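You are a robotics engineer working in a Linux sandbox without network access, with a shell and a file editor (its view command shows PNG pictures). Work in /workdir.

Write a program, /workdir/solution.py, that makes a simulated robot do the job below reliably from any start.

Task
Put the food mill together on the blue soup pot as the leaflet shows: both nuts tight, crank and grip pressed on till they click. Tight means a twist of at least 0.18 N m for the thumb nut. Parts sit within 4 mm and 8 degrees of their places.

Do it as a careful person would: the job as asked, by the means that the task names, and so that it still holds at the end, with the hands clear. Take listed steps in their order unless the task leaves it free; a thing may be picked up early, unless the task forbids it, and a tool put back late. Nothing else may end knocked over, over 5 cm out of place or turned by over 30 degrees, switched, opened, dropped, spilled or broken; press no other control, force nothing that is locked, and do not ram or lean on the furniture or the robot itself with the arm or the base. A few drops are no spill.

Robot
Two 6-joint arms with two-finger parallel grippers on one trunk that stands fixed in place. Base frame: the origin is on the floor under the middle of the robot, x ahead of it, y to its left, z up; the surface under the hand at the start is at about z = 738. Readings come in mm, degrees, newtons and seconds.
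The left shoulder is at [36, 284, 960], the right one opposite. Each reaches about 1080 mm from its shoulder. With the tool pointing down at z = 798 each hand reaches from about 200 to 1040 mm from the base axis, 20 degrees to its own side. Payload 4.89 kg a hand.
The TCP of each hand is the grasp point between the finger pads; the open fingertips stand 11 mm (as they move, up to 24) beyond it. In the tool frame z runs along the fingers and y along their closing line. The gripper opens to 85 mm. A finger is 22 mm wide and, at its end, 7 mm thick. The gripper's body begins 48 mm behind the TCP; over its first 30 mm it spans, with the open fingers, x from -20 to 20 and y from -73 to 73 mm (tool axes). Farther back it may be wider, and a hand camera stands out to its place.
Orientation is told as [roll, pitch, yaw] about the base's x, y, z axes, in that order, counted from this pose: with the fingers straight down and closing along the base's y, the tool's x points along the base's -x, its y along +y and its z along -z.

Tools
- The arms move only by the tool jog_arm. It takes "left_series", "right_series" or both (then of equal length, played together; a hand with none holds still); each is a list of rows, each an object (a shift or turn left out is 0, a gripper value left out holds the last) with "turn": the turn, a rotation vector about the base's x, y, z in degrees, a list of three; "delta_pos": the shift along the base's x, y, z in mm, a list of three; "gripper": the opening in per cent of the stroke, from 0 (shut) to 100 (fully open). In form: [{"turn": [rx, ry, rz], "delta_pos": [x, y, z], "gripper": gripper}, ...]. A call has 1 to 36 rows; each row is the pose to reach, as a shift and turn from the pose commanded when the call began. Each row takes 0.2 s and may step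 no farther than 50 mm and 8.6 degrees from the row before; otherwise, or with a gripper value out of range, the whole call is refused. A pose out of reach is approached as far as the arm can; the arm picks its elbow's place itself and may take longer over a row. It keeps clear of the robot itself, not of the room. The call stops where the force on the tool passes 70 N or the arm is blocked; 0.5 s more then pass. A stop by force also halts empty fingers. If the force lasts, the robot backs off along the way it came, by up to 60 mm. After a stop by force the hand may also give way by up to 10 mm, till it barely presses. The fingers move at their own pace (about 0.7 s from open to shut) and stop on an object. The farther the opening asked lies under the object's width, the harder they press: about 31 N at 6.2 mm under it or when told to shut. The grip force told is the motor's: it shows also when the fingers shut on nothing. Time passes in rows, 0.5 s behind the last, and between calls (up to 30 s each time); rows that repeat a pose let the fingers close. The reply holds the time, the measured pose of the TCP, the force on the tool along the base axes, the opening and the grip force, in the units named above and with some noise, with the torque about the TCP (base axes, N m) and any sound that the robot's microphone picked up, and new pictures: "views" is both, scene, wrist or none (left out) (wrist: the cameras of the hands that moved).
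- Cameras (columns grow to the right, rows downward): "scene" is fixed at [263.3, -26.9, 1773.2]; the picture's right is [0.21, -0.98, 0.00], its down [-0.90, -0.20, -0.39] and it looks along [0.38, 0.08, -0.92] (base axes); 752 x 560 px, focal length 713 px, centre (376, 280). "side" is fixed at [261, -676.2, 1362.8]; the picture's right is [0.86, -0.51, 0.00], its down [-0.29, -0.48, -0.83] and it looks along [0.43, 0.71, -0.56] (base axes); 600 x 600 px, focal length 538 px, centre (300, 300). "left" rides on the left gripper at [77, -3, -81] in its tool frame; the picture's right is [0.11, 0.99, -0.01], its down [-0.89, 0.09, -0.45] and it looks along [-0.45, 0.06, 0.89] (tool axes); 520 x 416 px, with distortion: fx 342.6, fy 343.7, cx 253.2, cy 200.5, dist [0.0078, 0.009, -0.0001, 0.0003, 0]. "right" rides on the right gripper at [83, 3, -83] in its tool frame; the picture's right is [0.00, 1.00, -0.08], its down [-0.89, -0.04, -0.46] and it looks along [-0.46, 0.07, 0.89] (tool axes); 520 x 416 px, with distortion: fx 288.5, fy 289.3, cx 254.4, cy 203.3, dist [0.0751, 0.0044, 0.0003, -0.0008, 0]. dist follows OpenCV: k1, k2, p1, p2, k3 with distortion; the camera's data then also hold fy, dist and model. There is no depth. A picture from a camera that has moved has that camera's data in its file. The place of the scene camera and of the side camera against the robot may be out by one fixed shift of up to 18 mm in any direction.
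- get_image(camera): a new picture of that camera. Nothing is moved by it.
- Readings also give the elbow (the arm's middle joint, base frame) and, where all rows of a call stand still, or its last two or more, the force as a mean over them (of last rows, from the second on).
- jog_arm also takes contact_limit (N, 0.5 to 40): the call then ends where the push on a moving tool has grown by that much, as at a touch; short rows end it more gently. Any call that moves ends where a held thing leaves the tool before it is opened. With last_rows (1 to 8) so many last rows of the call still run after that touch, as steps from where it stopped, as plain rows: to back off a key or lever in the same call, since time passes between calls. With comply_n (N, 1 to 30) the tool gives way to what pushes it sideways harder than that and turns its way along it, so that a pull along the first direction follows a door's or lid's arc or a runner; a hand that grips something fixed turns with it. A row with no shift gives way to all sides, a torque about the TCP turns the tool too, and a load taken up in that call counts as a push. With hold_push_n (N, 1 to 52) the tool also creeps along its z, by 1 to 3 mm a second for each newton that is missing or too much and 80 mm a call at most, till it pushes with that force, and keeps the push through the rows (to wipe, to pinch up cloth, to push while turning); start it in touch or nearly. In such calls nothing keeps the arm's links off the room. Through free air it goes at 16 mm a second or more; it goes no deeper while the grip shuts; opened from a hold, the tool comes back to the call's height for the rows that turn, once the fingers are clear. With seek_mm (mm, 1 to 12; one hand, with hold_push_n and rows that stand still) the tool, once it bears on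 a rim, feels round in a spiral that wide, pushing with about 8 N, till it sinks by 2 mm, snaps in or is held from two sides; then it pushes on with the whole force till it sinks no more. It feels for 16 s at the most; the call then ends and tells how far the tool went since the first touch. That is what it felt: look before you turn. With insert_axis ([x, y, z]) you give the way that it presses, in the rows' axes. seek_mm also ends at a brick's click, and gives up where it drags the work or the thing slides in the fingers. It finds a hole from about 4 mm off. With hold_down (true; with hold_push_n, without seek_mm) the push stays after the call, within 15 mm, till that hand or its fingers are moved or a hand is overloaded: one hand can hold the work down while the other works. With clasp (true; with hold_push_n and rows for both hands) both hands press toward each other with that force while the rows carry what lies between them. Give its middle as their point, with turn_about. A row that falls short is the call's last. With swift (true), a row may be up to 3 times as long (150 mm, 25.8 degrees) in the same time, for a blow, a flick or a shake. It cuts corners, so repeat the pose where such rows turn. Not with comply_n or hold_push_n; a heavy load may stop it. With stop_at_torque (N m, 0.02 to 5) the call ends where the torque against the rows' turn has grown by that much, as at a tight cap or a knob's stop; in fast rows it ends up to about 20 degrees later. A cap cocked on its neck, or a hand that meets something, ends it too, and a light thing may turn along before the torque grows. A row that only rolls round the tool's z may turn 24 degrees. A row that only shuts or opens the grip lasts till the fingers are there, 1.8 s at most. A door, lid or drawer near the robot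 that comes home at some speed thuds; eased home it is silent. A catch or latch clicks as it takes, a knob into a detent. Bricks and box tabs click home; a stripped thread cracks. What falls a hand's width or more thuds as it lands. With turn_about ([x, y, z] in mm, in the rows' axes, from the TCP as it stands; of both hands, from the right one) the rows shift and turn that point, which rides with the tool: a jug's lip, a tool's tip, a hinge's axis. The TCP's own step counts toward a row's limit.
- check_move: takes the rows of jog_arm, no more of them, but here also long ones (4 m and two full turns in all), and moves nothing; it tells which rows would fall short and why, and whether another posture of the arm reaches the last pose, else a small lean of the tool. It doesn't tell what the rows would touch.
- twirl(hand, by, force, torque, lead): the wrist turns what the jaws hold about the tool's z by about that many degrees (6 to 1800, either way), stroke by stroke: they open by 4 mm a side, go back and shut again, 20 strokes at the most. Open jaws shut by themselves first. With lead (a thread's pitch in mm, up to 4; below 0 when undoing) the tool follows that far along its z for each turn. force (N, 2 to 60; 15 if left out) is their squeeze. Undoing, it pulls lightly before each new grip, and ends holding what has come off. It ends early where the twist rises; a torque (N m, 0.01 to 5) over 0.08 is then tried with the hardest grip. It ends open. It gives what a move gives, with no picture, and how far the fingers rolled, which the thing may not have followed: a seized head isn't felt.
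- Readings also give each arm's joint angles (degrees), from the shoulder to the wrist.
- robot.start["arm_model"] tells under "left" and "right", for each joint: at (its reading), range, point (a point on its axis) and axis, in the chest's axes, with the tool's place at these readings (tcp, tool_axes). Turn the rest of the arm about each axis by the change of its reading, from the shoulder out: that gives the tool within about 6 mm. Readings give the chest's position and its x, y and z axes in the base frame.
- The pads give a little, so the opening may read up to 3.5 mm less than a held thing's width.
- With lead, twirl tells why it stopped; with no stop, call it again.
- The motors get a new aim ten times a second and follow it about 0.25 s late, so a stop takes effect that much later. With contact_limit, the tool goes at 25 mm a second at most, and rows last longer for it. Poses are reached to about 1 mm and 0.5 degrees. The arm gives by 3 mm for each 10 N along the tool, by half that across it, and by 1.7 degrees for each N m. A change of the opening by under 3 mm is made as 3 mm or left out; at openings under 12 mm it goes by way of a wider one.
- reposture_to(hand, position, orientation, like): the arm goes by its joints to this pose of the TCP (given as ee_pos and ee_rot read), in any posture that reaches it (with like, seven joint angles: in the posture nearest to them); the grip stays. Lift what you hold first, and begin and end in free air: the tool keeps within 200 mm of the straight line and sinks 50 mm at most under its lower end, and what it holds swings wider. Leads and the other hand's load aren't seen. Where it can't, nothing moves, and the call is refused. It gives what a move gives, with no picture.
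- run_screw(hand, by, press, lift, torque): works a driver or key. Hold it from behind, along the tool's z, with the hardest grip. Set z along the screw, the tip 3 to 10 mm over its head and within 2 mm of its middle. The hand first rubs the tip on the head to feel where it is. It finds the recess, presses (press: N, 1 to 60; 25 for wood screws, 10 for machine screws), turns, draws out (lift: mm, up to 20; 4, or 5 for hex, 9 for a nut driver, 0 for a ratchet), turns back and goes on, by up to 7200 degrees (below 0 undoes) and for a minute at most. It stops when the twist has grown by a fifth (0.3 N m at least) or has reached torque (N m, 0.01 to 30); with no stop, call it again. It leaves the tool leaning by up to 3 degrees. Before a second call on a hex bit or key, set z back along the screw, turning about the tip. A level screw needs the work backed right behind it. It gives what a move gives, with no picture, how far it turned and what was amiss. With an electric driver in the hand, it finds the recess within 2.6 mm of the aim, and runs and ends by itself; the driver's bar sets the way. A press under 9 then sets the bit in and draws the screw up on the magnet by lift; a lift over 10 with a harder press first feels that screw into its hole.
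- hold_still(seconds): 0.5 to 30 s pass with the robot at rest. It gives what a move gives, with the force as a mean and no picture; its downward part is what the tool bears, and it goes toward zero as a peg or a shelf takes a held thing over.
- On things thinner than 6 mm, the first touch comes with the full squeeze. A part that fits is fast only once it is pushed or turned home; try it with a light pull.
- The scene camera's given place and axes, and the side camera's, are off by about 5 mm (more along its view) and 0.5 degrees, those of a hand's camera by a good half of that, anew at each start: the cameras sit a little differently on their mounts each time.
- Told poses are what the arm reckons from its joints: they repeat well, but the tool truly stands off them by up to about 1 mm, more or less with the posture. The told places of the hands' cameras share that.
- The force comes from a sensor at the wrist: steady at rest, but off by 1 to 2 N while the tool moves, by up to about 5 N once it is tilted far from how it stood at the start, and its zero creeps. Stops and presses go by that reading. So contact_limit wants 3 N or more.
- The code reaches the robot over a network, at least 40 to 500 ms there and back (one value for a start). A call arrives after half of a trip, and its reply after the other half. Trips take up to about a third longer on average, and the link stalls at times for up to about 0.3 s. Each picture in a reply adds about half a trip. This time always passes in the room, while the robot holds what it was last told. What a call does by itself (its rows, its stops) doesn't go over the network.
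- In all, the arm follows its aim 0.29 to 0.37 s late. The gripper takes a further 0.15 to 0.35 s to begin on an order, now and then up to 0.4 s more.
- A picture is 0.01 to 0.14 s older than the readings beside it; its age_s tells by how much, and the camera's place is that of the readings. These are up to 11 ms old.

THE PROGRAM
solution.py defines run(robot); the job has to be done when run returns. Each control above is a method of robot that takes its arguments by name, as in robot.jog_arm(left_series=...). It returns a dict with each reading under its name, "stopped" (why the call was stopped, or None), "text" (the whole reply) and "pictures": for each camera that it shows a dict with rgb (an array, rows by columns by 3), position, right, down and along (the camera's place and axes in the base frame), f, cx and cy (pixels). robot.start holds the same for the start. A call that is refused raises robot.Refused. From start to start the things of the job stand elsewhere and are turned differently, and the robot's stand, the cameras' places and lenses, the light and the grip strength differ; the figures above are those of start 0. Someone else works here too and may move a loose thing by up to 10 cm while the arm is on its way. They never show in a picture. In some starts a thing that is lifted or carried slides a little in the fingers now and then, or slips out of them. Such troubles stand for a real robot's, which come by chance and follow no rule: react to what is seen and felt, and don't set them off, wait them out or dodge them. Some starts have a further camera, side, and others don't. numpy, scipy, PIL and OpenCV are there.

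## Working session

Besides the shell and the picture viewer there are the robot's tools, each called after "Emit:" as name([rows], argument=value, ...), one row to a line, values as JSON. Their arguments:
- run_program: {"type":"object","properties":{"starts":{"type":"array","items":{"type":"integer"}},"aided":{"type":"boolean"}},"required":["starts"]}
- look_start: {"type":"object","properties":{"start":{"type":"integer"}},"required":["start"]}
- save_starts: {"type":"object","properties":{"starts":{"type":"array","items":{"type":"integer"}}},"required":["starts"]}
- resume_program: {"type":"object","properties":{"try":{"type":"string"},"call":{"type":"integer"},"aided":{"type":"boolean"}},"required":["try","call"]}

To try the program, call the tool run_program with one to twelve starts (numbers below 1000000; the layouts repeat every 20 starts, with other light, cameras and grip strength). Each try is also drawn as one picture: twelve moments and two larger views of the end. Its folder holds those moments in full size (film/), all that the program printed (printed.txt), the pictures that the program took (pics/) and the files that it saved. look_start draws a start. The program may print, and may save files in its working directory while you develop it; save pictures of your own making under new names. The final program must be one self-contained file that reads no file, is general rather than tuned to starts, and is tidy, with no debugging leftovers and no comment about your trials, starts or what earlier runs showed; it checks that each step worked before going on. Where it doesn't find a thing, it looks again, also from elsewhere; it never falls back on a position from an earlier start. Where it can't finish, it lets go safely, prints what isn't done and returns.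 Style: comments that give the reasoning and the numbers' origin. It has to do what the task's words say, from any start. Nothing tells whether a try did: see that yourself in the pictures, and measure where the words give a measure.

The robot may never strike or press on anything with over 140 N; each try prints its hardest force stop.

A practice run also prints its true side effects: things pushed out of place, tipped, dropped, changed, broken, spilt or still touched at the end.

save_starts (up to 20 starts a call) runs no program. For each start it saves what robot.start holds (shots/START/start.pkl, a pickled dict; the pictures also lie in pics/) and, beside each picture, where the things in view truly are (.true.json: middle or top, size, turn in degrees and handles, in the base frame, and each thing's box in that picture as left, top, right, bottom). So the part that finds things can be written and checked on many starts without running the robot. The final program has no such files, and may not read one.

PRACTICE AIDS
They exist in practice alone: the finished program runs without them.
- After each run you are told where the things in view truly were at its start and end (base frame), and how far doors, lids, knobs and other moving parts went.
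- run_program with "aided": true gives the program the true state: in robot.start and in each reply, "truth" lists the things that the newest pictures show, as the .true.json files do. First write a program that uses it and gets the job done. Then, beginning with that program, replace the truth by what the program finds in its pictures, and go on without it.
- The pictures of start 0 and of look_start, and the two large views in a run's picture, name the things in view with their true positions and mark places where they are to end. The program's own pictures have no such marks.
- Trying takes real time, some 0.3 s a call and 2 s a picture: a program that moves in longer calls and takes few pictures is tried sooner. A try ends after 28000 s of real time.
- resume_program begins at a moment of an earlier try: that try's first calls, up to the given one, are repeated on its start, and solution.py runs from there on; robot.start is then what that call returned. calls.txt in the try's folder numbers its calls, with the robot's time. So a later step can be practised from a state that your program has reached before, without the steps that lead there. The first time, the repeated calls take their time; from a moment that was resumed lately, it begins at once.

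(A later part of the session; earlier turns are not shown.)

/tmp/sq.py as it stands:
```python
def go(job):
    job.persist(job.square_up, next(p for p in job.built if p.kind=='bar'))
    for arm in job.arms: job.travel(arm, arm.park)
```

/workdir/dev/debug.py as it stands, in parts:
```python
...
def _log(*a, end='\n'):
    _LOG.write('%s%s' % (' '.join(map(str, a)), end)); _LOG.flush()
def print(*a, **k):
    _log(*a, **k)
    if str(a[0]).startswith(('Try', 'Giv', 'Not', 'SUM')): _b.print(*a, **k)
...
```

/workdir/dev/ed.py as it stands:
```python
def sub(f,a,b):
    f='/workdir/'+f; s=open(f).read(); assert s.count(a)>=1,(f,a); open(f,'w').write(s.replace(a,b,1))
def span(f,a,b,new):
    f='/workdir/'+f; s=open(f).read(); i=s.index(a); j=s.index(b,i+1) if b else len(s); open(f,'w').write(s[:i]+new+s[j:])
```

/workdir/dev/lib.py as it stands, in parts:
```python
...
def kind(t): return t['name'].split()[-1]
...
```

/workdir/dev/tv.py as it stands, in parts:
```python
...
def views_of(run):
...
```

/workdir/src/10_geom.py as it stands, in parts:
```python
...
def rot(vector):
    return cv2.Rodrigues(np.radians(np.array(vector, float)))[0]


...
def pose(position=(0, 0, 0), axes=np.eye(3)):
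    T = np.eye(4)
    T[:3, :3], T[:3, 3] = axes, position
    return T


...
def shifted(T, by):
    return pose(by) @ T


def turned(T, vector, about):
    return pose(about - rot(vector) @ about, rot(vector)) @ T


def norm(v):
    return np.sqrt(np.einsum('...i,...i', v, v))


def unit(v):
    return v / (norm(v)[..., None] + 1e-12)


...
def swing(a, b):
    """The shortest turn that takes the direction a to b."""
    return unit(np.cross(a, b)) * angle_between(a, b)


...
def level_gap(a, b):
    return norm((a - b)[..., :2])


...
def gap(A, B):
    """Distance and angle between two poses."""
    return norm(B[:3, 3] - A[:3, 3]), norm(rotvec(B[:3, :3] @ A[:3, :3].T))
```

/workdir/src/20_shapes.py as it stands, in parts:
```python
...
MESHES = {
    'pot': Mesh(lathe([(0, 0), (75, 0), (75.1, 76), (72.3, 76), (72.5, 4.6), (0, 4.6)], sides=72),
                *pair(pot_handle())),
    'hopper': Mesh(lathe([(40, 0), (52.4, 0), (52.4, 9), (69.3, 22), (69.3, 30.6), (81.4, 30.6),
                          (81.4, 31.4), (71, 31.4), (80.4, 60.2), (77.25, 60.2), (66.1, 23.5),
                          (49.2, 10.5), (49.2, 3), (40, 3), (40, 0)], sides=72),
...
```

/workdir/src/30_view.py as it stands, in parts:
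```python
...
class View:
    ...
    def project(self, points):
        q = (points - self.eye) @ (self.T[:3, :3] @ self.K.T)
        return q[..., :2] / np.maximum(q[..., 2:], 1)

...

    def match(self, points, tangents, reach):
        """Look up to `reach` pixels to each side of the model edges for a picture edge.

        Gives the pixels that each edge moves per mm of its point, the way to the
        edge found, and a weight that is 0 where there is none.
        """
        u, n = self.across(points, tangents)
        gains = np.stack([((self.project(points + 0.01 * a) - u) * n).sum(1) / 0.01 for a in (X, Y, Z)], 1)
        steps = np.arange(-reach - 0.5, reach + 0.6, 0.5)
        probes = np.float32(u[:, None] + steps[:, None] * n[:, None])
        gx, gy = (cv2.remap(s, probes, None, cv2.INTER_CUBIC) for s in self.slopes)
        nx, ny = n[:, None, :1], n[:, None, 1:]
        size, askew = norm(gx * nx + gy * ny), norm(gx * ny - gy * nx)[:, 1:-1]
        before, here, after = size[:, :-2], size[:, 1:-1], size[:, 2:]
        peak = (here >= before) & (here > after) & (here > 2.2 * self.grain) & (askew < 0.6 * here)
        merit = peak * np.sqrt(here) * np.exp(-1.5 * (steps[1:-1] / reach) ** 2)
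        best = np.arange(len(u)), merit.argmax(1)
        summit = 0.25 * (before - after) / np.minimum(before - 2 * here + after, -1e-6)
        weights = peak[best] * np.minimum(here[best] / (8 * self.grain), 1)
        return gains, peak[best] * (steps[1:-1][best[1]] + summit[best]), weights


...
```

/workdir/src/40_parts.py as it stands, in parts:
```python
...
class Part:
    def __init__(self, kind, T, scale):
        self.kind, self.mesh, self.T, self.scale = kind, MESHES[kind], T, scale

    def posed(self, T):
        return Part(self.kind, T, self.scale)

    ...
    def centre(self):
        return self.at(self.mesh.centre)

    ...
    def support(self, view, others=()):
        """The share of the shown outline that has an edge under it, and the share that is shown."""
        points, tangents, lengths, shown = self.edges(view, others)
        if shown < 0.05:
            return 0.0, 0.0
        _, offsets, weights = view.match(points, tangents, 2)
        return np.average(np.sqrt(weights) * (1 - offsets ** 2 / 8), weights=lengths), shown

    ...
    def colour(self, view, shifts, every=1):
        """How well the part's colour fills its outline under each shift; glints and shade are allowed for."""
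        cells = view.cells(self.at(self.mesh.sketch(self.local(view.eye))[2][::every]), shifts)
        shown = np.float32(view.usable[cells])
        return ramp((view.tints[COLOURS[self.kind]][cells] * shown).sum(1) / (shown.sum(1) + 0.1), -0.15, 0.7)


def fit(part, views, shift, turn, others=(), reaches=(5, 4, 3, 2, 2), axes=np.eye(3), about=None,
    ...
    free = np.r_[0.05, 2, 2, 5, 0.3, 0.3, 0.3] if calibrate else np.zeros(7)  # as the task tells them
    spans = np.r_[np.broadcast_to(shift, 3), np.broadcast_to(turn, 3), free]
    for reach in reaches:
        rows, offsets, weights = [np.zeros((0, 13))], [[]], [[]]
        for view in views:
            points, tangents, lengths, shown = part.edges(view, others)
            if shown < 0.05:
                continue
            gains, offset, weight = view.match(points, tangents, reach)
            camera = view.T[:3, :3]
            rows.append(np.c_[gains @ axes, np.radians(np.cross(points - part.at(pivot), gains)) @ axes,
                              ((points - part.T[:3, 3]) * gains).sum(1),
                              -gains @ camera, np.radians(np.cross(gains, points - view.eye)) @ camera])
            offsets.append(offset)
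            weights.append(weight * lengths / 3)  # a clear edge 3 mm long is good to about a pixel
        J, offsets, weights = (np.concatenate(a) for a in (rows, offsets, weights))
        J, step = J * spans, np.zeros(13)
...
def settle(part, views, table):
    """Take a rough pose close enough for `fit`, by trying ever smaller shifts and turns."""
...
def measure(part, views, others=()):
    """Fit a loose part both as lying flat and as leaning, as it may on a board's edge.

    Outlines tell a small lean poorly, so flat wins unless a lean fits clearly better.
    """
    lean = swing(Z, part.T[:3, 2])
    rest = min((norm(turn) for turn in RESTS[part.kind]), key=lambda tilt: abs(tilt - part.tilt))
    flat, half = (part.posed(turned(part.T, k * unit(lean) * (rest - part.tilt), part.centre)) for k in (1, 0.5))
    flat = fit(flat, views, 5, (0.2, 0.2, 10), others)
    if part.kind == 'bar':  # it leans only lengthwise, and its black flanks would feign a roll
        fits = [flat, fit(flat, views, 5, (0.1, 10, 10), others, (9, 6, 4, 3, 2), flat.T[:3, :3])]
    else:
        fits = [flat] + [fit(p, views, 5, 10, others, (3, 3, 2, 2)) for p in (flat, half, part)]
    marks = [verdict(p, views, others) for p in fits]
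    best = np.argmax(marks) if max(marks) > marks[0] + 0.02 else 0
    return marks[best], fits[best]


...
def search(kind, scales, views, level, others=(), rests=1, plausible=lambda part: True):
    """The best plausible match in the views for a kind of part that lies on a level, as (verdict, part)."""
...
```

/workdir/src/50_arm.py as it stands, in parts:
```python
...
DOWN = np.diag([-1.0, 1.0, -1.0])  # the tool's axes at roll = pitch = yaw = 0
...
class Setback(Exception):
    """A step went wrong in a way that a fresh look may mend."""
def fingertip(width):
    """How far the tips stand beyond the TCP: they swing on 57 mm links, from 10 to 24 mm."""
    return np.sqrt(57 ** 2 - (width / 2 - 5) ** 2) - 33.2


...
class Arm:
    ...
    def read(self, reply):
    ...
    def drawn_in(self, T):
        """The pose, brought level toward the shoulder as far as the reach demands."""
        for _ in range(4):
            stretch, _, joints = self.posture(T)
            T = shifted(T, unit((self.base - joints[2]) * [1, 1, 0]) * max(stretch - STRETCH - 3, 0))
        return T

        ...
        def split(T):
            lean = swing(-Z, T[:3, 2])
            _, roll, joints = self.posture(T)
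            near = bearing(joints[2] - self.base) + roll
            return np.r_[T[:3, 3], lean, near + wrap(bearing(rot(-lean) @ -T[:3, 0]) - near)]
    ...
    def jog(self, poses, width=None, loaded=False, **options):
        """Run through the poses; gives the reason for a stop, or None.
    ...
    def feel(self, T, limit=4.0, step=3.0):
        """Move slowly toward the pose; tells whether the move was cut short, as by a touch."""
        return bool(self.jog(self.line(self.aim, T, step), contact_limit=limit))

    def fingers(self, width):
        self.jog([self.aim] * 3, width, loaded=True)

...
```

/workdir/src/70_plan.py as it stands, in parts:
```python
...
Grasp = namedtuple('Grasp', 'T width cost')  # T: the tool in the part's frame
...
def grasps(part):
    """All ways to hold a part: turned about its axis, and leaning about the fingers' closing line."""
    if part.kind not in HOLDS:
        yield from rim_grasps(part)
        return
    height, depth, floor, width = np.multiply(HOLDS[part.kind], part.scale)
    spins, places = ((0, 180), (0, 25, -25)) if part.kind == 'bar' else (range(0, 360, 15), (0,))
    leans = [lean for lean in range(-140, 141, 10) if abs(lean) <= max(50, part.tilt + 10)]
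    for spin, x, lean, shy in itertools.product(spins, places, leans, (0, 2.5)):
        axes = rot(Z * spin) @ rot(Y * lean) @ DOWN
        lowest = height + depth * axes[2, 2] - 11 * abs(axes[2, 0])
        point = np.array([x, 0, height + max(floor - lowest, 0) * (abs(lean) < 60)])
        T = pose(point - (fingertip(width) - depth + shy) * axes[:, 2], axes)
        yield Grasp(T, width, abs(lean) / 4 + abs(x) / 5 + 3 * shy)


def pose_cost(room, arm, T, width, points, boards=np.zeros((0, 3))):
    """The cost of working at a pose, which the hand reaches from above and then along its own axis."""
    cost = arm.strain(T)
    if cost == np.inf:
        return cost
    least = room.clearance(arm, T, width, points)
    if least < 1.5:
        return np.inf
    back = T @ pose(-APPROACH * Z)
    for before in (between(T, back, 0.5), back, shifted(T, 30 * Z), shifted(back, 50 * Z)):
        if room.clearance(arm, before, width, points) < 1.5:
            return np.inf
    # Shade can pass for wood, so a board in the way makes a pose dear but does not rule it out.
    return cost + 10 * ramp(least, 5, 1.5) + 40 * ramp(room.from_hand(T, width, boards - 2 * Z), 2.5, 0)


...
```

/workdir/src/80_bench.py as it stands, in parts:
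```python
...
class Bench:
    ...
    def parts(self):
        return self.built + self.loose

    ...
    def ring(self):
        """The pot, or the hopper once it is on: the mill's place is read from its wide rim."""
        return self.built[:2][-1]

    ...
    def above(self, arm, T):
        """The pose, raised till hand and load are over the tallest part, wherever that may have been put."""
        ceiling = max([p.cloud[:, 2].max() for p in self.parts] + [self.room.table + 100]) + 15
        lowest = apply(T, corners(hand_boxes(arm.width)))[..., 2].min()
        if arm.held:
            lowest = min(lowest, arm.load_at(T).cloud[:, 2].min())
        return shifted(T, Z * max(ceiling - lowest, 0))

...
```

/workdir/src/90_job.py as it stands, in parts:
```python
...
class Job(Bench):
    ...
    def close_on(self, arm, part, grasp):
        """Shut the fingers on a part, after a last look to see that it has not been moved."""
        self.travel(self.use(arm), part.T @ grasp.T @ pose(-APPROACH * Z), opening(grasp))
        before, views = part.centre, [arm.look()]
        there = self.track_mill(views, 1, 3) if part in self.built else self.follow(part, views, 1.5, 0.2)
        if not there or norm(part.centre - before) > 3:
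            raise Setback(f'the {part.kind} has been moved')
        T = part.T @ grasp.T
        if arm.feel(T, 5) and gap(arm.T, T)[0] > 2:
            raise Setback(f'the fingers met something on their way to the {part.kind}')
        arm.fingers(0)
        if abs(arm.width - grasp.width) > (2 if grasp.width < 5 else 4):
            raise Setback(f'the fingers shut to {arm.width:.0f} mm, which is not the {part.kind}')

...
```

View /tmp/v.png

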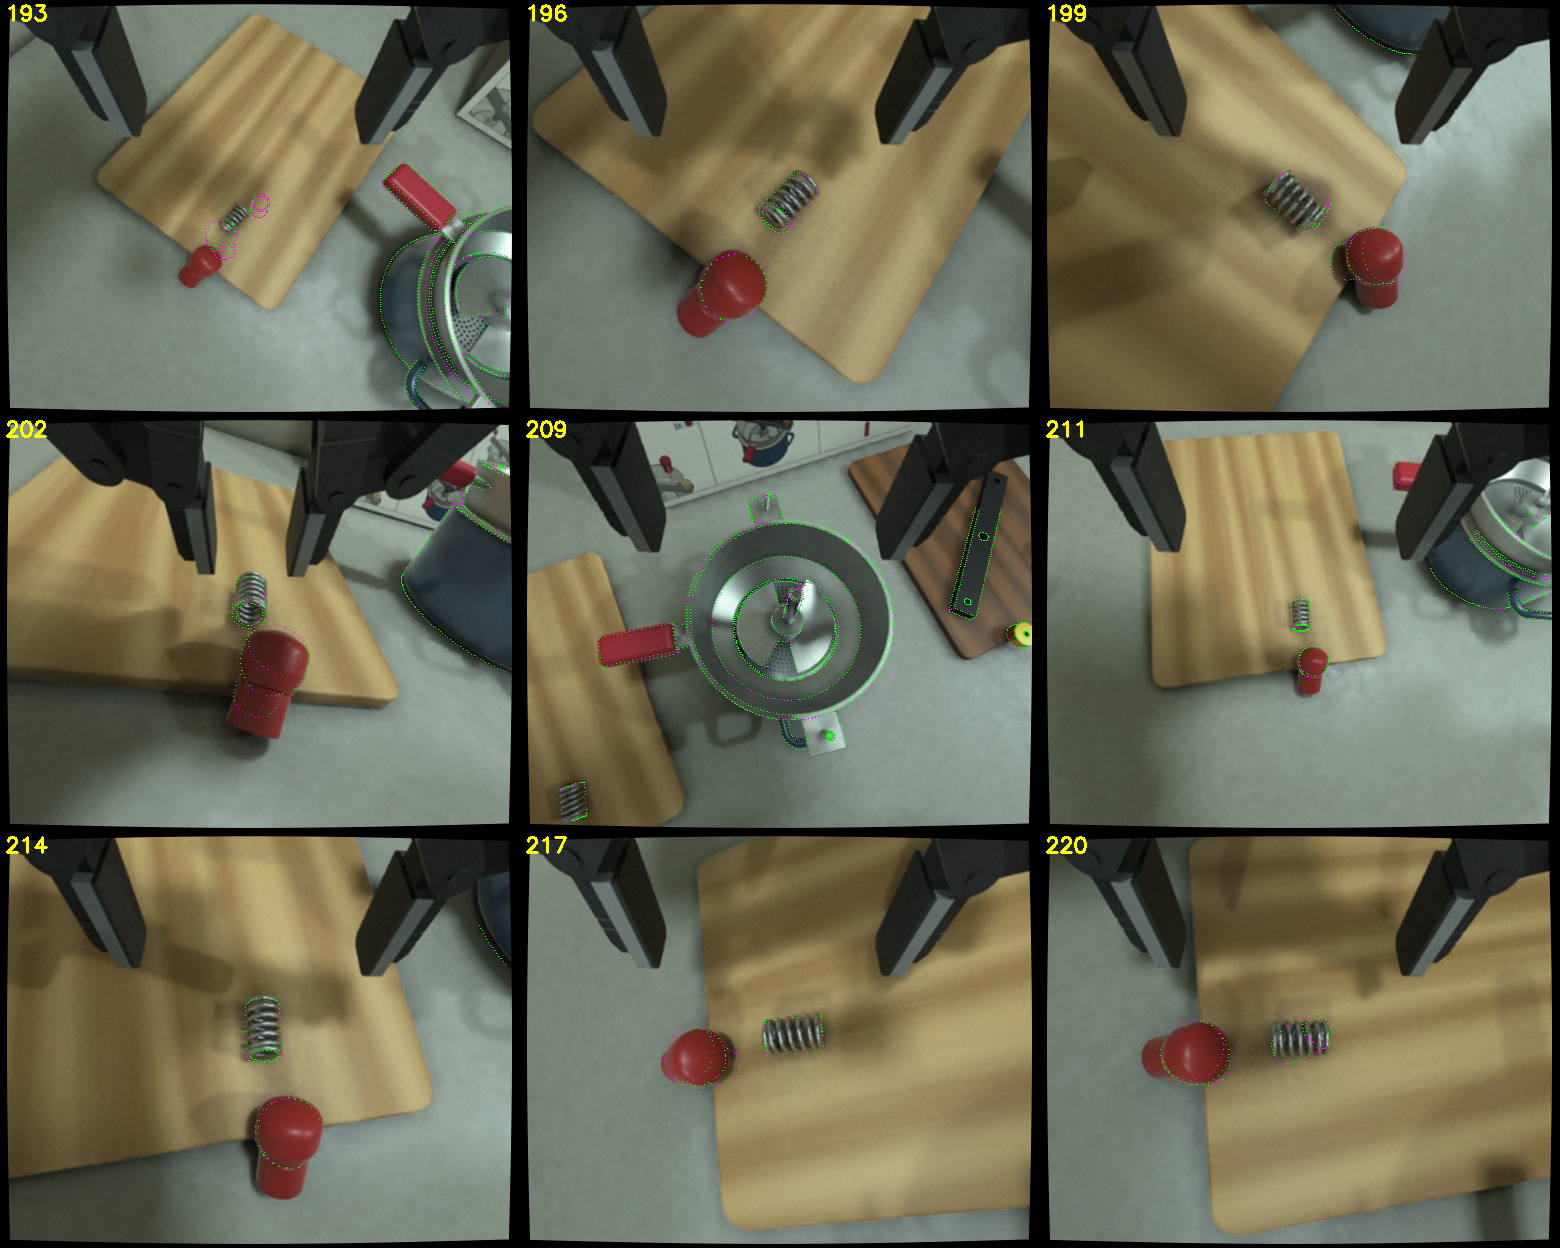

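```bash
cd /workdir && cat dev/lib.py | head -40; cat > /tmp/t.py <<'EOF'
__name__='x'
exec(open('/workdir/dev/tv.py').read())
import time
V={v.call:v for v in views_of('015_start7')}
d=lambda p: '%s %s t%.0f'%(p.kind,p.centre.round(1),p.tilt)
for pair in ((193,),(196,199),(214,217),(220,223),(226,229)):
    vs=[V[c] for c in pair]; table=vs[0].state['room'][0]; s=vs[0].parts[0].scale
    for k in ('spring','grip'):
        t=time.time(); m,p=search(k,[s],vs,table,vs[0].parts[:2],2,lambda p: level_gap(p.centre,np.array([640,270,0]))<80); print(pair,'%.2f'%m,d(p),'%.1fs'%(time.time()-t),['%.2f/%.2f'%(p.support(v)[0],p.colour(v,np.zeros((1,3)))[0]) for v in vs])
    g=[p for p in V[196].parts if p.kind=='grip'][0]
    m,p=max((measure(p, vs) for p in (g, settle(g, vs, table))),key=lambda r:r[0]); print('   inspect-like %.2f'%m,d(p))
ims=[]
for c in (196,199,214,217,174,177):
    v=V[c]; t=[t for t in v.truth if kind(t)=='spring'][0]; u=v.project(np.array(t['centre'],float)).astype(int)
    ims.append(cv2.resize(v.rgb[u[1]-45:u[1]+45,u[0]-45:u[0]+45],None,fx=4,fy=4,interpolation=cv2.INTER_CUBIC))
cv2.imwrite('/tmp/v.png',np.vstack([np.hstack(ims[:3]),np.hstack(ims[3:])])[...,::-1])
EOF
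python3 /tmp/t.py
```

```text
import glob,pickle,sys,time,os
for _f in sorted(glob.glob('/workdir/src/*.py')): exec(compile(open(_f).read(),_f,'exec'))
np.set_printoptions(precision=2,suppress=True,linewidth=180)
CEN=dict(pot=(0,0,38),hopper=(0,-31,39),disc=(0,0,10.5),paddle=(0,0,43),spring=(0,0,13.5),bar=(0,0,5),nut=(0,0,7.5),crank=(27,0,12.5),grip=(0,0,20))
SETS={int(p.split('start')[1].split('/')[0]):p for p in sorted(glob.glob('/workdir/runs/009_*/log.pkl')+glob.glob('/workdir/runs/010_*/log.pkl'))}
class Fake:
    def __init__(s,start): s.start=start
def load(n):
    d=pickle.load(open(SETS[n],'rb')); r=Fake(d['start']); arms={s:Arm(r,s) for s in('left','right')}; views=[]
    for e in d['log']:
        A=arms[e['side']]; A.T=e['tool']; A.width=e['width']; v=A.view_of(e['pic']); v.tag=e['tag']; v.truth=e['truth']; views.append(v)
    return d,arms,views
def kind(t): return t['name'].split()[-1]
def scale_of(truth): return [t for t in truth if kind(t)=='bar'][0]['size'][0]/212
def true_part(t,s):
    k=kind(t); R=rot(Z*t['yaw']); return Part(k,pose(np.array(t['centre'])-R@np.array(CEN[k])*s,R),s)
def draw(view,parts,zoom=2,crop=None,others=()):
    im=cv2.resize(view.rgb,None,fx=zoom,fy=zoom,interpolation=cv2.INTER_CUBIC)
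    for p in parts:
        pts,tg,L,sh=p.edges(view,[o for o in list(parts)+list(others) if o is not p])
        if not len(pts): continue
        w=view.match(pts,tg,2)[2]
        for u,k in zip(view.project(pts),w):
            x,y=np.int32(((u+.5)*zoom-.5).round()); im[max(y,0):y+1+(zoom>2),max(x,0):x+1+(zoom>2)]=(0,255,0) if k>0 else (255,0,255)
    if crop:
        c=(view.project(parts[0].centre)+.5)*zoom; im=cv2.getRectSubPix(im,(crop,crop),(float(round(c[0]))+.5,float(round(c[1]))+.5))
    return im[::-1,::-1]
def sheet(ims,cols,path='/tmp/m.png',labels=None):
    h=max(i.shape[0] for i in ims); w=max(i.shape[1] for i in ims); W=np.zeros((h*((len(ims)+cols-1)//cols),w*cols,3),np.uint8)
    for k,i in enumerate(ims):
        W[k//cols*h:k//cols*h+i.shape[0],k%cols*w:k%cols*w+i.shape[1]]=i
        if labels: cv2.putText(W,str(labels[k]),(k%cols*w+3,k//cols*h+13),0,.45,(255,255,0),1)
    cv2.imwrite(path,W[...,::-1])
def calibrated(n):
    d,arms,views=load(n); s=scale_of(d['truth']); t=[t for t in d['truth'] if kind(t)=='pot'][0]
    for A in arms.values():
        A.white=worktop_grey([v for v in views if v.arm is A and v.tag=='survey'])
        p=fit(true_part(t,s),[v for v in views if v.arm is A and v.tag=='calib'],10,(.1,.1,10),calibrate=A,reaches=(8,6,4,3,2,2))
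    return d,arms,views,p
(193,) 0.80 spring [662.9 270.6 756.7] t113 0.8s ['0.88/1.00']
(193,) 0.80 grip [613.2 269.7 761.1] t0 0.4s ['0.88/1.00']
   inspect-like 0.80 grip [613.2 269.8 760.2] t0
(196, 199) 0.63 spring [663.7 269.9 761.4] t93 1.8s ['0.70/1.00', '0.62/1.00']
(196, 199) 0.73 grip [607.7 273.5 763.9] t51 0.7s ['0.76/1.00', '0.76/1.00']
   inspect-like 0.71 grip [614.5 269.9 759.9] t3
(214, 217) 0.63 spring [662.9 271.9 755.3] t101 1.6s ['0.65/1.00', '0.69/1.00']
(214, 217) 0.73 grip [608.6 273.3 763.4] t52 0.6s ['0.77/1.00', '0.76/1.00']
   inspect-like 0.67 grip [612.8 272.4 759. ] t12
(220, 223) 0.63 spring [663.4 269.7 761.5] t91 1.7s ['0.73/1.00', '0.60/1.00']
(220, 223) 0.76 grip [608.4 273.8 763. ] t51 0.6s ['0.80/1.00', '0.79/1.00']
   inspect-like 0.62 grip [614.9 272.3 758.5] t5
(226, 229) 0.71 spring [662.6 271.6 757.1] t99 1.4s ['0.74/1.00', '0.76/1.00']
(226, 229) 0.77 grip [608.5 273.1 764.5] t50 0.5s ['0.79/1.00', '0.83/1.00']
   inspect-like 0.65 grip [612.6 272.5 759.9] t13
```

View /tmp/v.png

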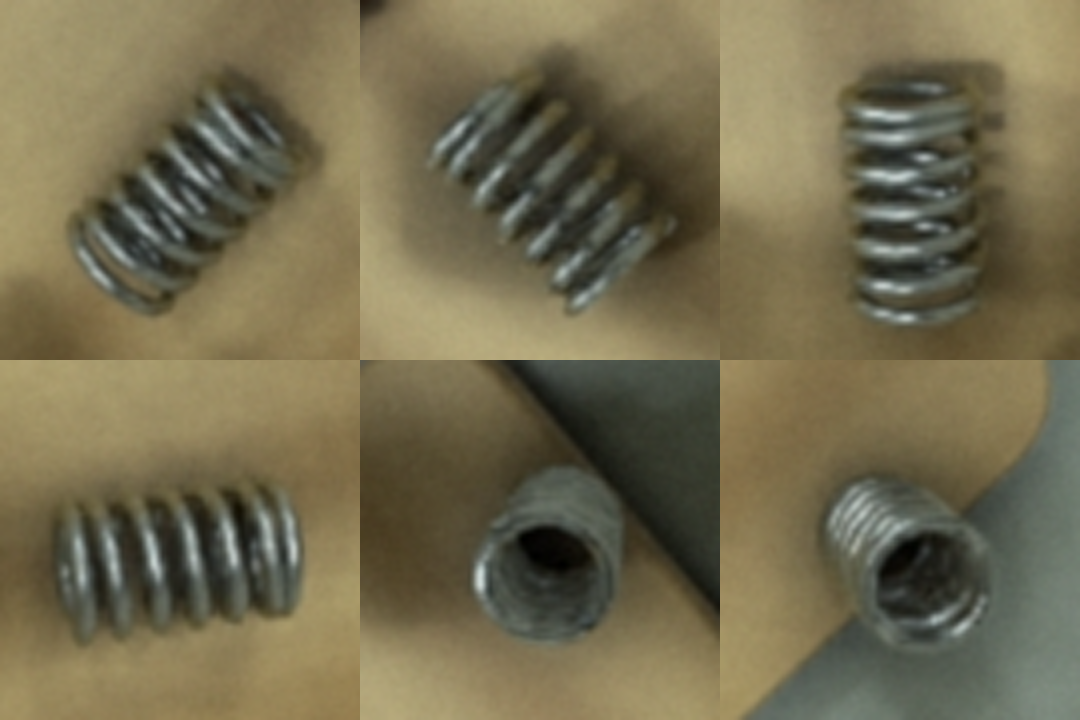

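```bash
cd /workdir && cat > /tmp/e.py <<'EOF'
exec(open('/workdir/dev/ed.py').read())
sub('src/30_view.py', "def match(self, points, tangents, reach):", "def match(self, points, tangents, reach, ripple=0.0):")
sub('src/30_view.py', """        edge found, and a weight that is 0 where there is none.
""", """        edge found, and a weight that is 0 where there is none. An edge that
        has a `ripple` of so many mm is evened out over that length.
""")
sub('src/30_view.py', """        probes = np.float32(u[:, None] + steps[:, None] * n[:, None])
        gx, gy = (cv2.remap(s, probes, None, cv2.INTER_CUBIC) for s in self.slopes)
""", """        middles = [self.project(points + k / 5 * ripple * tangents) for k in range(-2, 3)] if ripple else [u]
        probes = [np.float32(middle[:, None] + steps[:, None] * n[:, None]) for middle in middles]
        gx, gy = (np.mean([cv2.remap(s, p, None, cv2.INTER_CUBIC) for p in probes], 0) for s in self.slopes)
""")
sub('src/40_parts.py', "view.match(points, tangents, 2)", "view.match(points, tangents, 2, self.ripple)")
sub('src/40_parts.py', "view.match(points, tangents, reach)", "view.match(points, tangents, reach, part.ripple)")
sub('src/40_parts.py', """kind, MESHES[kind], T, scale
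""", """kind, MESHES[kind], T, scale
        self.ripple = 4.3 if kind == 'spring' else 0  # its coils lie so far apart
""")
EOF
python3 /tmp/e.py; sed -i 's/for pair in (/for pair in ((174,177),/; s/level_gap(p.centre,np.array(\[640,270,0\]))<80/level_gap(p.centre,np.array([640,330,0]))<120/' /tmp/t.py; python3 /tmp/t.py | grep spring
```

```text
(174, 177) 0.76 spring [660.4 409.4 766.1] t178 1.2s ['0.86/1.00', '0.73/1.00']
(193,) 0.84 spring [662.9 270.6 756.1] t113 0.8s ['0.92/1.00']
(196, 199) 0.74 spring [663.7 270.  760.9] t92 1.2s ['0.78/1.00', '0.76/1.00']
(214, 217) 0.72 spring [663.8 270.  759.8] t100 1.0s ['0.71/1.00', '0.80/1.00']
(220, 223) 0.76 spring [663.4 269.7 761.5] t91 1.1s ['0.82/1.00', '0.78/1.00']
(226, 229) 0.77 spring [662.6 271.6 756.9] t99 0.9s ['0.76/1.00', '0.85/1.00']
```

```bash
cd /workdir && cat > /tmp/e.py <<'EOF'
exec(open('/workdir/dev/ed.py').read())
sub('src/40_parts.py', """    lean = swing(Z, part.T[:3, 2])
    rest =""", """    if part.kind == 'spring' and part.T[:3, 2] @ (Z - 0.3 * X) < 0:  # its top is the upper or the nearer end
        part = part.posed(turned(part.T, 180 * part.T[:3, 0], part.centre))
    lean = swing(Z, part.T[:3, 2])
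    rest =""")
sub('src/40_parts.py', "marks[0] + 0.02 else 0", "marks[0] + (0.1 if part.ripple else 0.02) else 0")
span('src/70_plan.py', "    for spin, x, lean, shy in", "\n\ndef pose_cost", """    up = Z
    if part.tilt > 30:  # then it is what the part lies on that the fingers have to stay above
        up = part.T[2, :3]
        floor = (part.mesh.cloud @ up).min() * part.scale + 1.5
    for spin, x, lean, shy in itertools.product(spins, places, leans, (0, 2.5)):
        axes = rot(Z * spin) @ rot(Y * lean) @ DOWN
        tips = np.array([x, 0, height]) + (depth - shy) * axes[:, 2]
        lift = max(floor - tips @ up + 11 * abs(axes[:, 0] @ up), 0)
        T = pose(tips + lift * up - fingertip(width) * axes[:, 2], axes)
        yield Grasp(T, width, abs(lean) / 4 + abs(x) / 5 + 3 * shy)
""")
sub('src/90_job.py', """        if arm.feel(T, 5) and gap(arm.T, T)[0] > 2:
            raise Setback(f'the fingers met something on their way to the {part.kind}')
""", """        if arm.feel(T, 5):
            if gap(arm.T, T)[0] > (2 if part.kind == 'bar' else 4.5):  # the pads would still get half their hold
                raise Setback(f'the fingers met something on their way to the {part.kind}')
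            arm.jog([shifted(arm.aim, Z)])
""")
EOF
python3 /tmp/e.py; cat > dev/chaos.py <<'EOF'

# practice only: let each part go once on its way, to see the recovery work
_ins = Job.insert; _seen = set()
def _chaos(job, arm, goal):
    rng = _S.setdefault('rng', np.random.default_rng(int(job.room.table * 1000) + _SEED))
    if job.done not in _seen and arm.held.kind in _KINDS:
        _seen.add(job.done)
        A = job.above(arm, arm.aim); way = (job.ring.centre - A[:3, 3]) * [1, 1, 0]
        far = min(rng.uniform(0, 160), norm(way) - 130)
        B = turned(shifted(A, unit(way) * far), rng.normal(0, 10, 3) * (arm.held.kind not in ('hopper',)), A[:3, 3])
        arm.go(A, B)
        _log('CHAOS', arm.held.kind, '#%d' % _S['calls'], B[:3, 3])
        v = unit(way) * rng.uniform(0, 22); held, arm.held = arm.held, None
        arm.jog([arm.drawn_in(shifted(arm.aim, v * k)) for k in (1, 2, 3)], arm.width + 14)
        arm.held = held; arm.fingers(0)
    return _ins(job, arm, goal)
Job.insert = _chaos
EOF
cat > /tmp/cfg.py <<'EOF'
_SEED = 1; _KINDS = 'disc paddle spring bar nut crank grip'.split()
EOF
cat build.py; cat dev/debug.py /tmp/cfg.py dev/chaos.py > /tmp/hooks.py; python3 build.py /tmp/hooks.py
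```

```text
import glob,sys,ast,builtins,symtable
def source(): return ''.join(open(f).read() for f in sorted(glob.glob('/workdir/src/*.py')))
def lint(s):
    top=symtable.symtable(s,'s','exec'); have={x.get_name() for x in top.get_symbols() if x.is_assigned() or x.is_imported() or x.is_namespace()}; used=set()
    def walk(t):
        for x in t.get_symbols():
            if x.is_referenced() and (x.is_global() or t is top): used.add(x.get_name())
        for c in t.get_children(): walk(c)
    walk(top); tree=ast.parse(s)
    attrs={n.attr for n in ast.walk(tree) if isinstance(n,ast.Attribute) and isinstance(n.ctx,ast.Load)}
    defs={f.name for c in tree.body if isinstance(c,ast.ClassDef) for f in c.body if isinstance(f,ast.FunctionDef)}|{n.attr for n in ast.walk(tree) if isinstance(n,ast.Attribute) and isinstance(n.ctx,ast.Store)}
    mine={n.attr for n in ast.walk(tree) if isinstance(n,ast.Attribute) and isinstance(n.value,ast.Name) and n.value.id in('self','arm','job','part')}
    loc=[]
    for f in ast.walk(tree):
        if isinstance(f,ast.FunctionDef):
            N=[n for n in ast.walk(f) if isinstance(n,ast.Name)]; ld={n.id for n in N if isinstance(n.ctx,ast.Load)}
            loc+=[f.name+'.'+x for x in ({n.id for n in N}|{a.arg for a in f.args.args})-ld-{'_','self'}]
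    for k,v in (('UNDEFINED',(used-have-set(dir(builtins)))|(mine-defs-{'ROOMY'})),('unused',(have-used-{'run'})|(defs-attrs-{'__init__'})|set(loc)),('long',[i+1 for i,l in enumerate(s.splitlines()) if len(l)>120])):
        if v: print(k,v)
if __name__=='__main__':
    s=source(); lint(s)
    for f in sys.argv[1:]: s+=open(f).read()
    open('/workdir/solution.py','w').write(s); print(len(s.splitlines()),'lines')
long [1589, 1681]
1949 lines
```

Emit:
run_program(starts=[13,14,15,16], aided=true)

```text
start 13: the program ran to its end; ended at 1975 s after 666 calls; force stops 0; side effects: mill paddle was dropped, not set down; mill bridge was dropped, not set down; mill sieve was dropped, not set down; picture: runs/017_start13/film.png
truly, at the start (base frame, mm): blue soup pot middle [643.0, -82.0, 781.0], turned 147.0 degrees; mill hopper middle [808.0, 274.0, 792.0], turned -2.0 degrees; sieve disc middle [819.0, -258.0, 764.0], turned -150.0 degrees; mill paddle middle [885.0, -445.0, 791.0], turned -165.0 degrees; mill spring middle [656.0, 310.0, 767.0], turned 61.0 degrees; bridge bar middle [709.0, -346.0, 758.0], turned 68.0 degrees; thumb nut middle [582.0, -346.0, 761.0], turned -136.0 degrees; thumb nut middle [672.0, -325.0, 761.0], turned -76.0 degrees; mill crank middle [581.0, -255.0, 763.0], turned -131.0 degrees; red crank grip middle [621.0, 211.0, 766.0], turned 106.0 degrees; cherry board middle [722.0, -332.0, 749.0], turned -102.0 degrees; beech board middle [760.0, 237.0, 749.0], turned -92.0 degrees
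truly, at the end (base frame, mm): blue soup pot middle [646.0, -84.0, 781.0], turned 148.0 degrees; mill hopper middle [665.0, -56.0, 828.0], turned 145.0 degrees; sieve disc middle [647.0, -80.0, 803.0], turned -160.0 degrees; mill paddle middle [647.0, -80.0, 838.0], turned 154.0 degrees; mill spring middle [647.0, -79.0, 834.0], turned 178.0 degrees; bridge bar middle [647.0, -81.0, 854.0], turned -35.0 degrees; thumb nut middle [572.0, -30.0, 866.0], turned -69.0 degrees; thumb nut middle [721.0, -133.0, 866.0], turned 13.0 degrees; mill crank middle [717.0, -172.0, 754.0], turned -23.0 degrees; red crank grip middle [621.0, 211.0, 766.0], turned 106.0 degrees
Trying again: the disc has slipped out of the fingers.
Trying again: the paddle has slipped out of the fingers.
Trying again: the spring has slipped out of the fingers.
Trying again: the bar has slipped out of the fingers.
Trying again: the nut has slipped out of the fingers.
Trying again: the nut has slipped out of the fingers.
Trying again: the crank has slipped out of the fingers.
Trying again: no hand can get at the crank.
Trying again: no hand can get at the crank.
Trying again: no hand can get at the crank.
Trying again: no hand can get at the crank.
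Giving up: no hand can get at the crank. Not done: crank, grip.
SUM done 7 calls 666 pics 186 cpu 191

start 14: the program ran to its end; ended at 2119 s after 722 calls; force stops 0; side effects: none; picture: runs/017_start14/film.png
truly, at the start (base frame, mm): blue soup pot middle [734.0, 105.0, 774.0], turned -80.0 degrees; mill hopper middle [723.0, 402.0, 785.0], turned -160.0 degrees; sieve disc middle [609.0, -240.0, 758.0], turned -111.0 degrees; mill paddle middle [854.0, -286.0, 785.0], turned -55.0 degrees; mill spring middle [584.0, 463.0, 761.0], turned -35.0 degrees; bridge bar middle [719.0, -150.0, 753.0], turned 140.0 degrees; thumb nut middle [613.0, -93.0, 755.0], turned 4.0 degrees; thumb nut middle [765.0, -314.0, 745.0], turned -152.0 degrees; mill crank middle [781.0, -91.0, 760.0], turned -29.0 degrees; red crank grip middle [582.0, 324.0, 761.0], turned 58.0 degrees; beech board middle [715.0, 389.0, 743.0], turned -95.0 degrees; cherry board middle [752.0, -140.0, 743.0], turned -90.0 degrees
truly, at the end (base frame, mm): blue soup pot middle [734.0, 103.0, 774.0], turned -79.0 degrees; mill hopper middle [767.0, 105.0, 819.0], turned 94.0 degrees; sieve disc middle [737.0, 103.0, 795.0], turned -111.0 degrees; mill paddle middle [737.0, 103.0, 828.0], turned -86.0 degrees; mill spring middle [737.0, 103.0, 825.0], turned -57.0 degrees; bridge bar middle [736.0, 103.0, 844.0], turned 93.0 degrees; thumb nut middle [730.0, 190.0, 856.0], turned 100.0 degrees; thumb nut middle [742.0, 15.0, 856.0], turned 7.0 degrees; mill crank middle [761.0, -14.0, 753.0], turned -111.0 degrees; red crank grip middle [582.0, 324.0, 761.0], turned 59.0 degrees
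Trying again: the disc has slipped out of the fingers.
Trying again: the paddle has slipped out of the fingers.
Trying again: the spring has slipped out of the fingers.
Trying again: the bar has slipped out of the fingers.
Trying again: the nut has slipped out of the fingers.
Trying again: the nut has slipped out of the fingers.
Trying again: the crank has slipped out of the fingers.
Trying again: no hand can get at the crank.
Trying again: no hand can get at the crank.
Trying again: no hand can get at the crank.
Trying again: no hand can get at the crank.
Giving up: no hand can get at the crank. Not done: crank, grip.
SUM done 7 calls 722 pics 197 cpu 178

start 15: the program ran to its end; ended at 874 s after 368 calls; force stops 0; side effects: none; picture: runs/017_start15/film.png
truly, at the start (base frame, mm): blue soup pot middle [738.0, 12.0, 778.0], turned -156.0 degrees; mill hopper middle [767.0, 266.0, 789.0], turned 86.0 degrees; sieve disc middle [844.0, -206.0, 761.0], turned -64.0 degrees; mill paddle middle [820.0, -382.0, 793.0], turned -28.0 degrees; mill spring middle [622.0, 311.0, 764.0], turned 162.0 degrees; bridge bar middle [638.0, -208.0, 756.0], turned -177.0 degrees; thumb nut middle [598.0, -285.0, 758.0], turned -166.0 degrees; thumb nut middle [583.0, -428.0, 748.0], turned 53.0 degrees; mill crank middle [646.0, -326.0, 763.0], turned -24.0 degrees; red crank grip middle [619.0, 177.0, 764.0], turned 34.0 degrees; cherry board middle [740.0, -258.0, 746.0], turned -96.0 degrees; beech board middle [741.0, 284.0, 746.0], turned -90.0 degrees
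truly, at the end (base frame, mm): blue soup pot middle [630.0, 239.0, 778.0], turned -167.0 degrees; mill hopper middle [638.0, 211.0, 824.0], turned 14.0 degrees; sieve disc middle [630.0, 241.0, 799.0], turned 3.0 degrees; mill paddle middle [630.0, 242.0, 834.0], turned 16.0 degrees; mill spring middle [362.0, 413.0, 750.0], turned 0.0 degrees; bridge bar middle [638.0, -208.0, 756.0], turned -177.0 degrees; thumb nut middle [598.0, -285.0, 758.0], turned -166.0 degrees; thumb nut middle [583.0, -428.0, 748.0], turned 53.0 degrees; mill crank middle [646.0, -326.0, 763.0], turned -24.0 degrees; red crank grip middle [590.0, 313.0, 757.0], turned -48.0 degrees
Trying again: the disc has slipped out of the fingers.
Trying again: the pot has been moved.
Trying again: the paddle has slipped out of the fingers.
Trying again: the spring has slipped out of the fingers.
Trying again: no hand can get at the spring.
Trying again: no hand can get at the spring.
Trying again: no hand can get at the spring.
Trying again: no hand can get at the spring.
Giving up: no hand can get at the spring. Not done: spring, bar, nut, nut, crank, grip.
SUM done 3 calls 368 pics 121 cpu 158

start 16: the program ran to its end; ended at 3677 s after 1336 calls; force stops 0; side effects: none; picture: runs/017_start16/film.png
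truly, at the start (base frame, mm): blue soup pot middle [707.0, -12.0, 770.0], turned -111.0 degrees; mill hopper middle [782.0, 342.0, 781.0], turned -108.0 degrees; sieve disc middle [777.0, -185.0, 755.0], turned 90.0 degrees; mill paddle middle [692.0, -418.0, 775.0], turned -1.0 degrees; mill spring middle [634.0, 379.0, 758.0], turned 28.0 degrees; bridge bar middle [791.0, -412.0, 746.0], turned 88.0 degrees; thumb nut middle [705.0, -171.0, 752.0], turned -164.0 degrees; thumb nut middle [576.0, -171.0, 752.0], turned 15.0 degrees; mill crank middle [603.0, -369.0, 757.0], turned 121.0 degrees; red crank grip middle [608.0, 269.0, 757.0], turned 86.0 degrees; cherry board middle [711.0, -251.0, 740.0], turned -90.0 degrees; beech board middle [752.0, 306.0, 740.0], turned -115.0 degrees
truly, at the end (base frame, mm): blue soup pot middle [708.0, -11.0, 770.0], turned -110.0 degrees; mill hopper middle [679.0, 4.0, 814.0], turned -115.0 degrees; sieve disc middle [771.0, -115.0, 745.0], turned -8.0 degrees; mill paddle middle [707.0, -9.0, 820.0], turned 64.0 degrees; mill spring middle [707.0, -9.0, 817.0], turned -23.0 degrees; bridge bar middle [707.0, -8.0, 838.0], turned -115.0 degrees; thumb nut middle [743.0, 69.0, 850.0], turned 60.0 degrees; thumb nut middle [670.0, -87.0, 850.0], turned 118.0 degrees; mill crank middle [697.0, -32.0, 861.0], turned -114.0 degrees; red crank grip middle [604.0, 15.0, 753.0], turned -50.0 degrees
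Trying again: the disc has slipped out of the fingers.
Trying again: no hand can get at the disc.
Trying again: the paddle has slipped out of the fingers.
Trying again: the spring has slipped out of the fingers.
Trying again: no hand can get at the spring.
Trying again: the spring is nowhere to be seen.
Trying again: no hand can get at the spring.
Trying again: the fingers met something on their way to the spring.
Trying again: the bar has slipped out of the fingers.
Trying again: the nut has slipped out of the fingers.
Trying again: the nut has slipped out of the fingers.
Trying again: the crank has slipped out of the fingers.
Trying again: the grip has slipped out of the fingers.
Trying again: no hand can get at the grip.
Trying again: no hand can get at the grip.
Trying again: no hand can get at the grip.
Trying again: no hand can get at the grip.
Giving up: no hand can get at the grip. Not done: grip.
SUM done 8 calls 1336 pics 414 cpu 429
```

```bash
cd /workdir && cat > dev/insp.py <<'EOF'
"""python3 dev/insp.py RUN [all]: each inspect against the truth (those after a setback or with an error)"""
import sys,re
args=sys.argv[1:]; __name__='x'
exec(open('/workdir/dev/tv.py').read())
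V=views_of(args[0]); L=open('/workdir/runs/%s/log.txt'%args[0]).read().splitlines(); last=0; hot=False; s=V[-1].parts[0].scale; prev=None
for i,l in enumerate(L):
    m=re.search(r'#(\d+)',l)
    if m: last=int(m.group(1))
    if l.startswith('Trying'): hot=True; print('  ',last,l[14:])
    if l.endswith('is on.'): hot=False
    if l.startswith('    inspect') and (hot or args[1:]):
        k=l.split()[1].split('[')[0]; v=next((v for v in V if v.call>=last),V[-1])
        o=np.array(l.split('[')[1].split(']')[0].split(),float)
        t=min([t for t in v.truth if kind(t)==k],key=lambda t:norm(np.array(t['centre'])-o),default=None)
        print(last,re.sub(' +',' ',l[12:]),'| true',t and '%s t%d'%(np.int32(t['centre']),t['tilt']),'|',' '.join(x.strip()[5:].replace('cost ','').replace('lean ','l') for x in L[i+1:i+3] if x.startswith('    plan'))[:40])
EOF
for n in 13 14 15; do echo == $n; python3 dev/insp.py 017_start$n | head -19; done
```

```text
== 13
   99 the disc has slipped out of the fingers.
113 disc[ 791.2 -210.8 754.8] y-116.6 t0.2 0.90 | true [ 791 -211  764] t0 | right 4 l0
   162 the paddle has slipped out of the fingers.
176 paddle[ 862.4 -390.3 752.7] y173.1 t12.0 0.72 | true [ 871 -392  794] t12 | right 2 l0
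   220 the spring has slipped out of the fingers.
236 spring[704.3 186.3 763.1] y78.5 t90.0 None | true [692 188 762] t90 | 
242 spring[704.6 186.1 762.2] y175.5 t90.0 None | true [692 188 762] t90 | 
250 spring[676.3 192.7 767.1] y-100.7 t90.0 None | true [692 188 762] t90 | 
256 spring[705.4 186.4 762.4] y81.0 t90.0 0.65 | true [692 188 762] t90 | left 75 l50
   312 the bar has slipped out of the fingers.
327 bar[ 703.2 -325.2 754.6] y63.5 t0.1 0.91 | true [ 703 -325  758] t0 | right 7 l0
   371 the nut has slipped out of the fingers.
386 nut[ 426.8 -303.9 740.5] y-105.6 t3.6 0.83 | true None | None
409 nut[479.4 39.9 740.6] y-60.6 t0.0 0.83 | true [479  40 751] t180 | left 3 l0
   483 the nut has slipped out of the fingers.
497 nut[ 601.6 -329.3 750. ] y-40.3 t1.2 0.84 | true [ 602 -329  761] t180 | right 8 l0
   570 the crank has slipped out of the fingers.
585 crank[ 655.9 -175. 748. ] y-12.7 t0.0 None | true [ 717 -172  754] t90 | 
591 crank[ 651.5 -183.8 759.9] y-12.9 t84.3 None | true [ 717 -172  754] t90 | 
== 14
   97 the disc has slipped out of the fingers.
114 disc[676.3 -80.5 755.6] y5.8 t9.7 0.85 | true [677 -79 765] t9 | left 7 l0
   160 the paddle has slipped out of the fingers.
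176 paddle[ 843. -280.2 746.2] y96.1 t9.9 0.75 | true [ 844 -287  785] t10 | right 4 l0
   240 the spring has slipped out of the fingers.
254 spring[696.4 202.9 750.8] y34.7 t41.6 None | true [753 323 757] t90 | 
260 spring[696.4 202.9 750.8] y34.7 t41.6 None | true [753 323 757] t90 | 
272 spring[711.7 192.4 819. ] y35.1 t67.5 None | true [753 323 757] t90 | 
278 spring[721.9 184.6 802.7] y79.1 t90.0 None | true [753 323 757] t90 | 
286 spring[701.8 196.8 743.4] y23.6 t26.9 None | true [753 323 757] t90 | 
292 spring[751.5 332.4 748. ] y-22.8 t71.7 None | true [753 323 757] t90 | 
300 spring[758.1 320.7 742.6] y-129.8 t48.9 None | true [753 323 757] t90 | 
306 spring[767.5 314.2 749.1] y-124.3 t90.0 None | true [753 323 757] t90 | 
314 spring[742.6 328.6 752.4] y57.8 t90.0 None | true [753 323 757] t90 | 
320 spring[764.6 313.9 751.6] y-123.8 t90.0 None | true [753 323 757] t90 | 
328 spring[744.5 335.8 753.8] y-117.3 t31.4 None | true [753 323 757] t90 | 
334 spring[744.5 335.8 753.8] y-117.3 t31.4 None | true [753 323 757] t90 | 
344 spring[763.6 314.7 755.8] y-126.3 t90.0 0.62 | true [753 323 757] t90 | left 54 l40
   390 the bar has slipped out of the fingers.
== 15
   97 the disc has slipped out of the fingers.
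112 disc[ 794. -135.5 751. ] y-119.8 t1.6 0.78 | true [ 794 -136  761] t0 | right 18 l20
   124 the pot has been moved.
150 disc[ 794.2 -135.4 751.3] y-122.5 t0.1 0.84 | true [ 794 -136  761] t0 | right 9 l0
   194 the paddle has slipped out of the fingers.
210 paddle[ 799.3 -213.2 750.9] y-36.5 t0.1 0.76 | true [ 799 -214  793] t0 | right 5 l0
   260 the spring has slipped out of the fingers.
274 spring[562.1 319.7 763.8] y4.5 t90.0 None | true [362 413 750] t90 | 
280 spring[562.1 319.7 763.8] y4.5 t90.0 None | true [362 413 750] t90 | 
288 spring[561.4 315. 753.4] y16.9 t90.0 None | true [362 413 750] t90 | 
294 spring[568.2 292.9 764.2] y-132.7 t101.2 None | true [362 413 750] t90 | 
303 spring[647.1 236.9 799.5] y7.4 t72.8 None | true [362 413 750] t90 | 
309 spring[615. 243.7 825.1] y-138.5 t72.3 None | true [362 413 750] t90 | 
315 spring[559. 217.4 842.8] y103.6 t90.0 None | true [362 413 750] t90 | 
325 spring[362.5 399.6 748.3] y0.3 t90.0 0.78 | true [362 413 750] t90 | None
   326 no hand can get at the spring.
335 spring[362.7 399.9 749.4] y0.5 t90.0 0.87 | true [362 413 750] t90 | None
   336 no hand can get at the spring.
345 spring[363. 399.8 749.7] y0.8 t90.0 0.87 | true [362 413 750] t90 | None
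```

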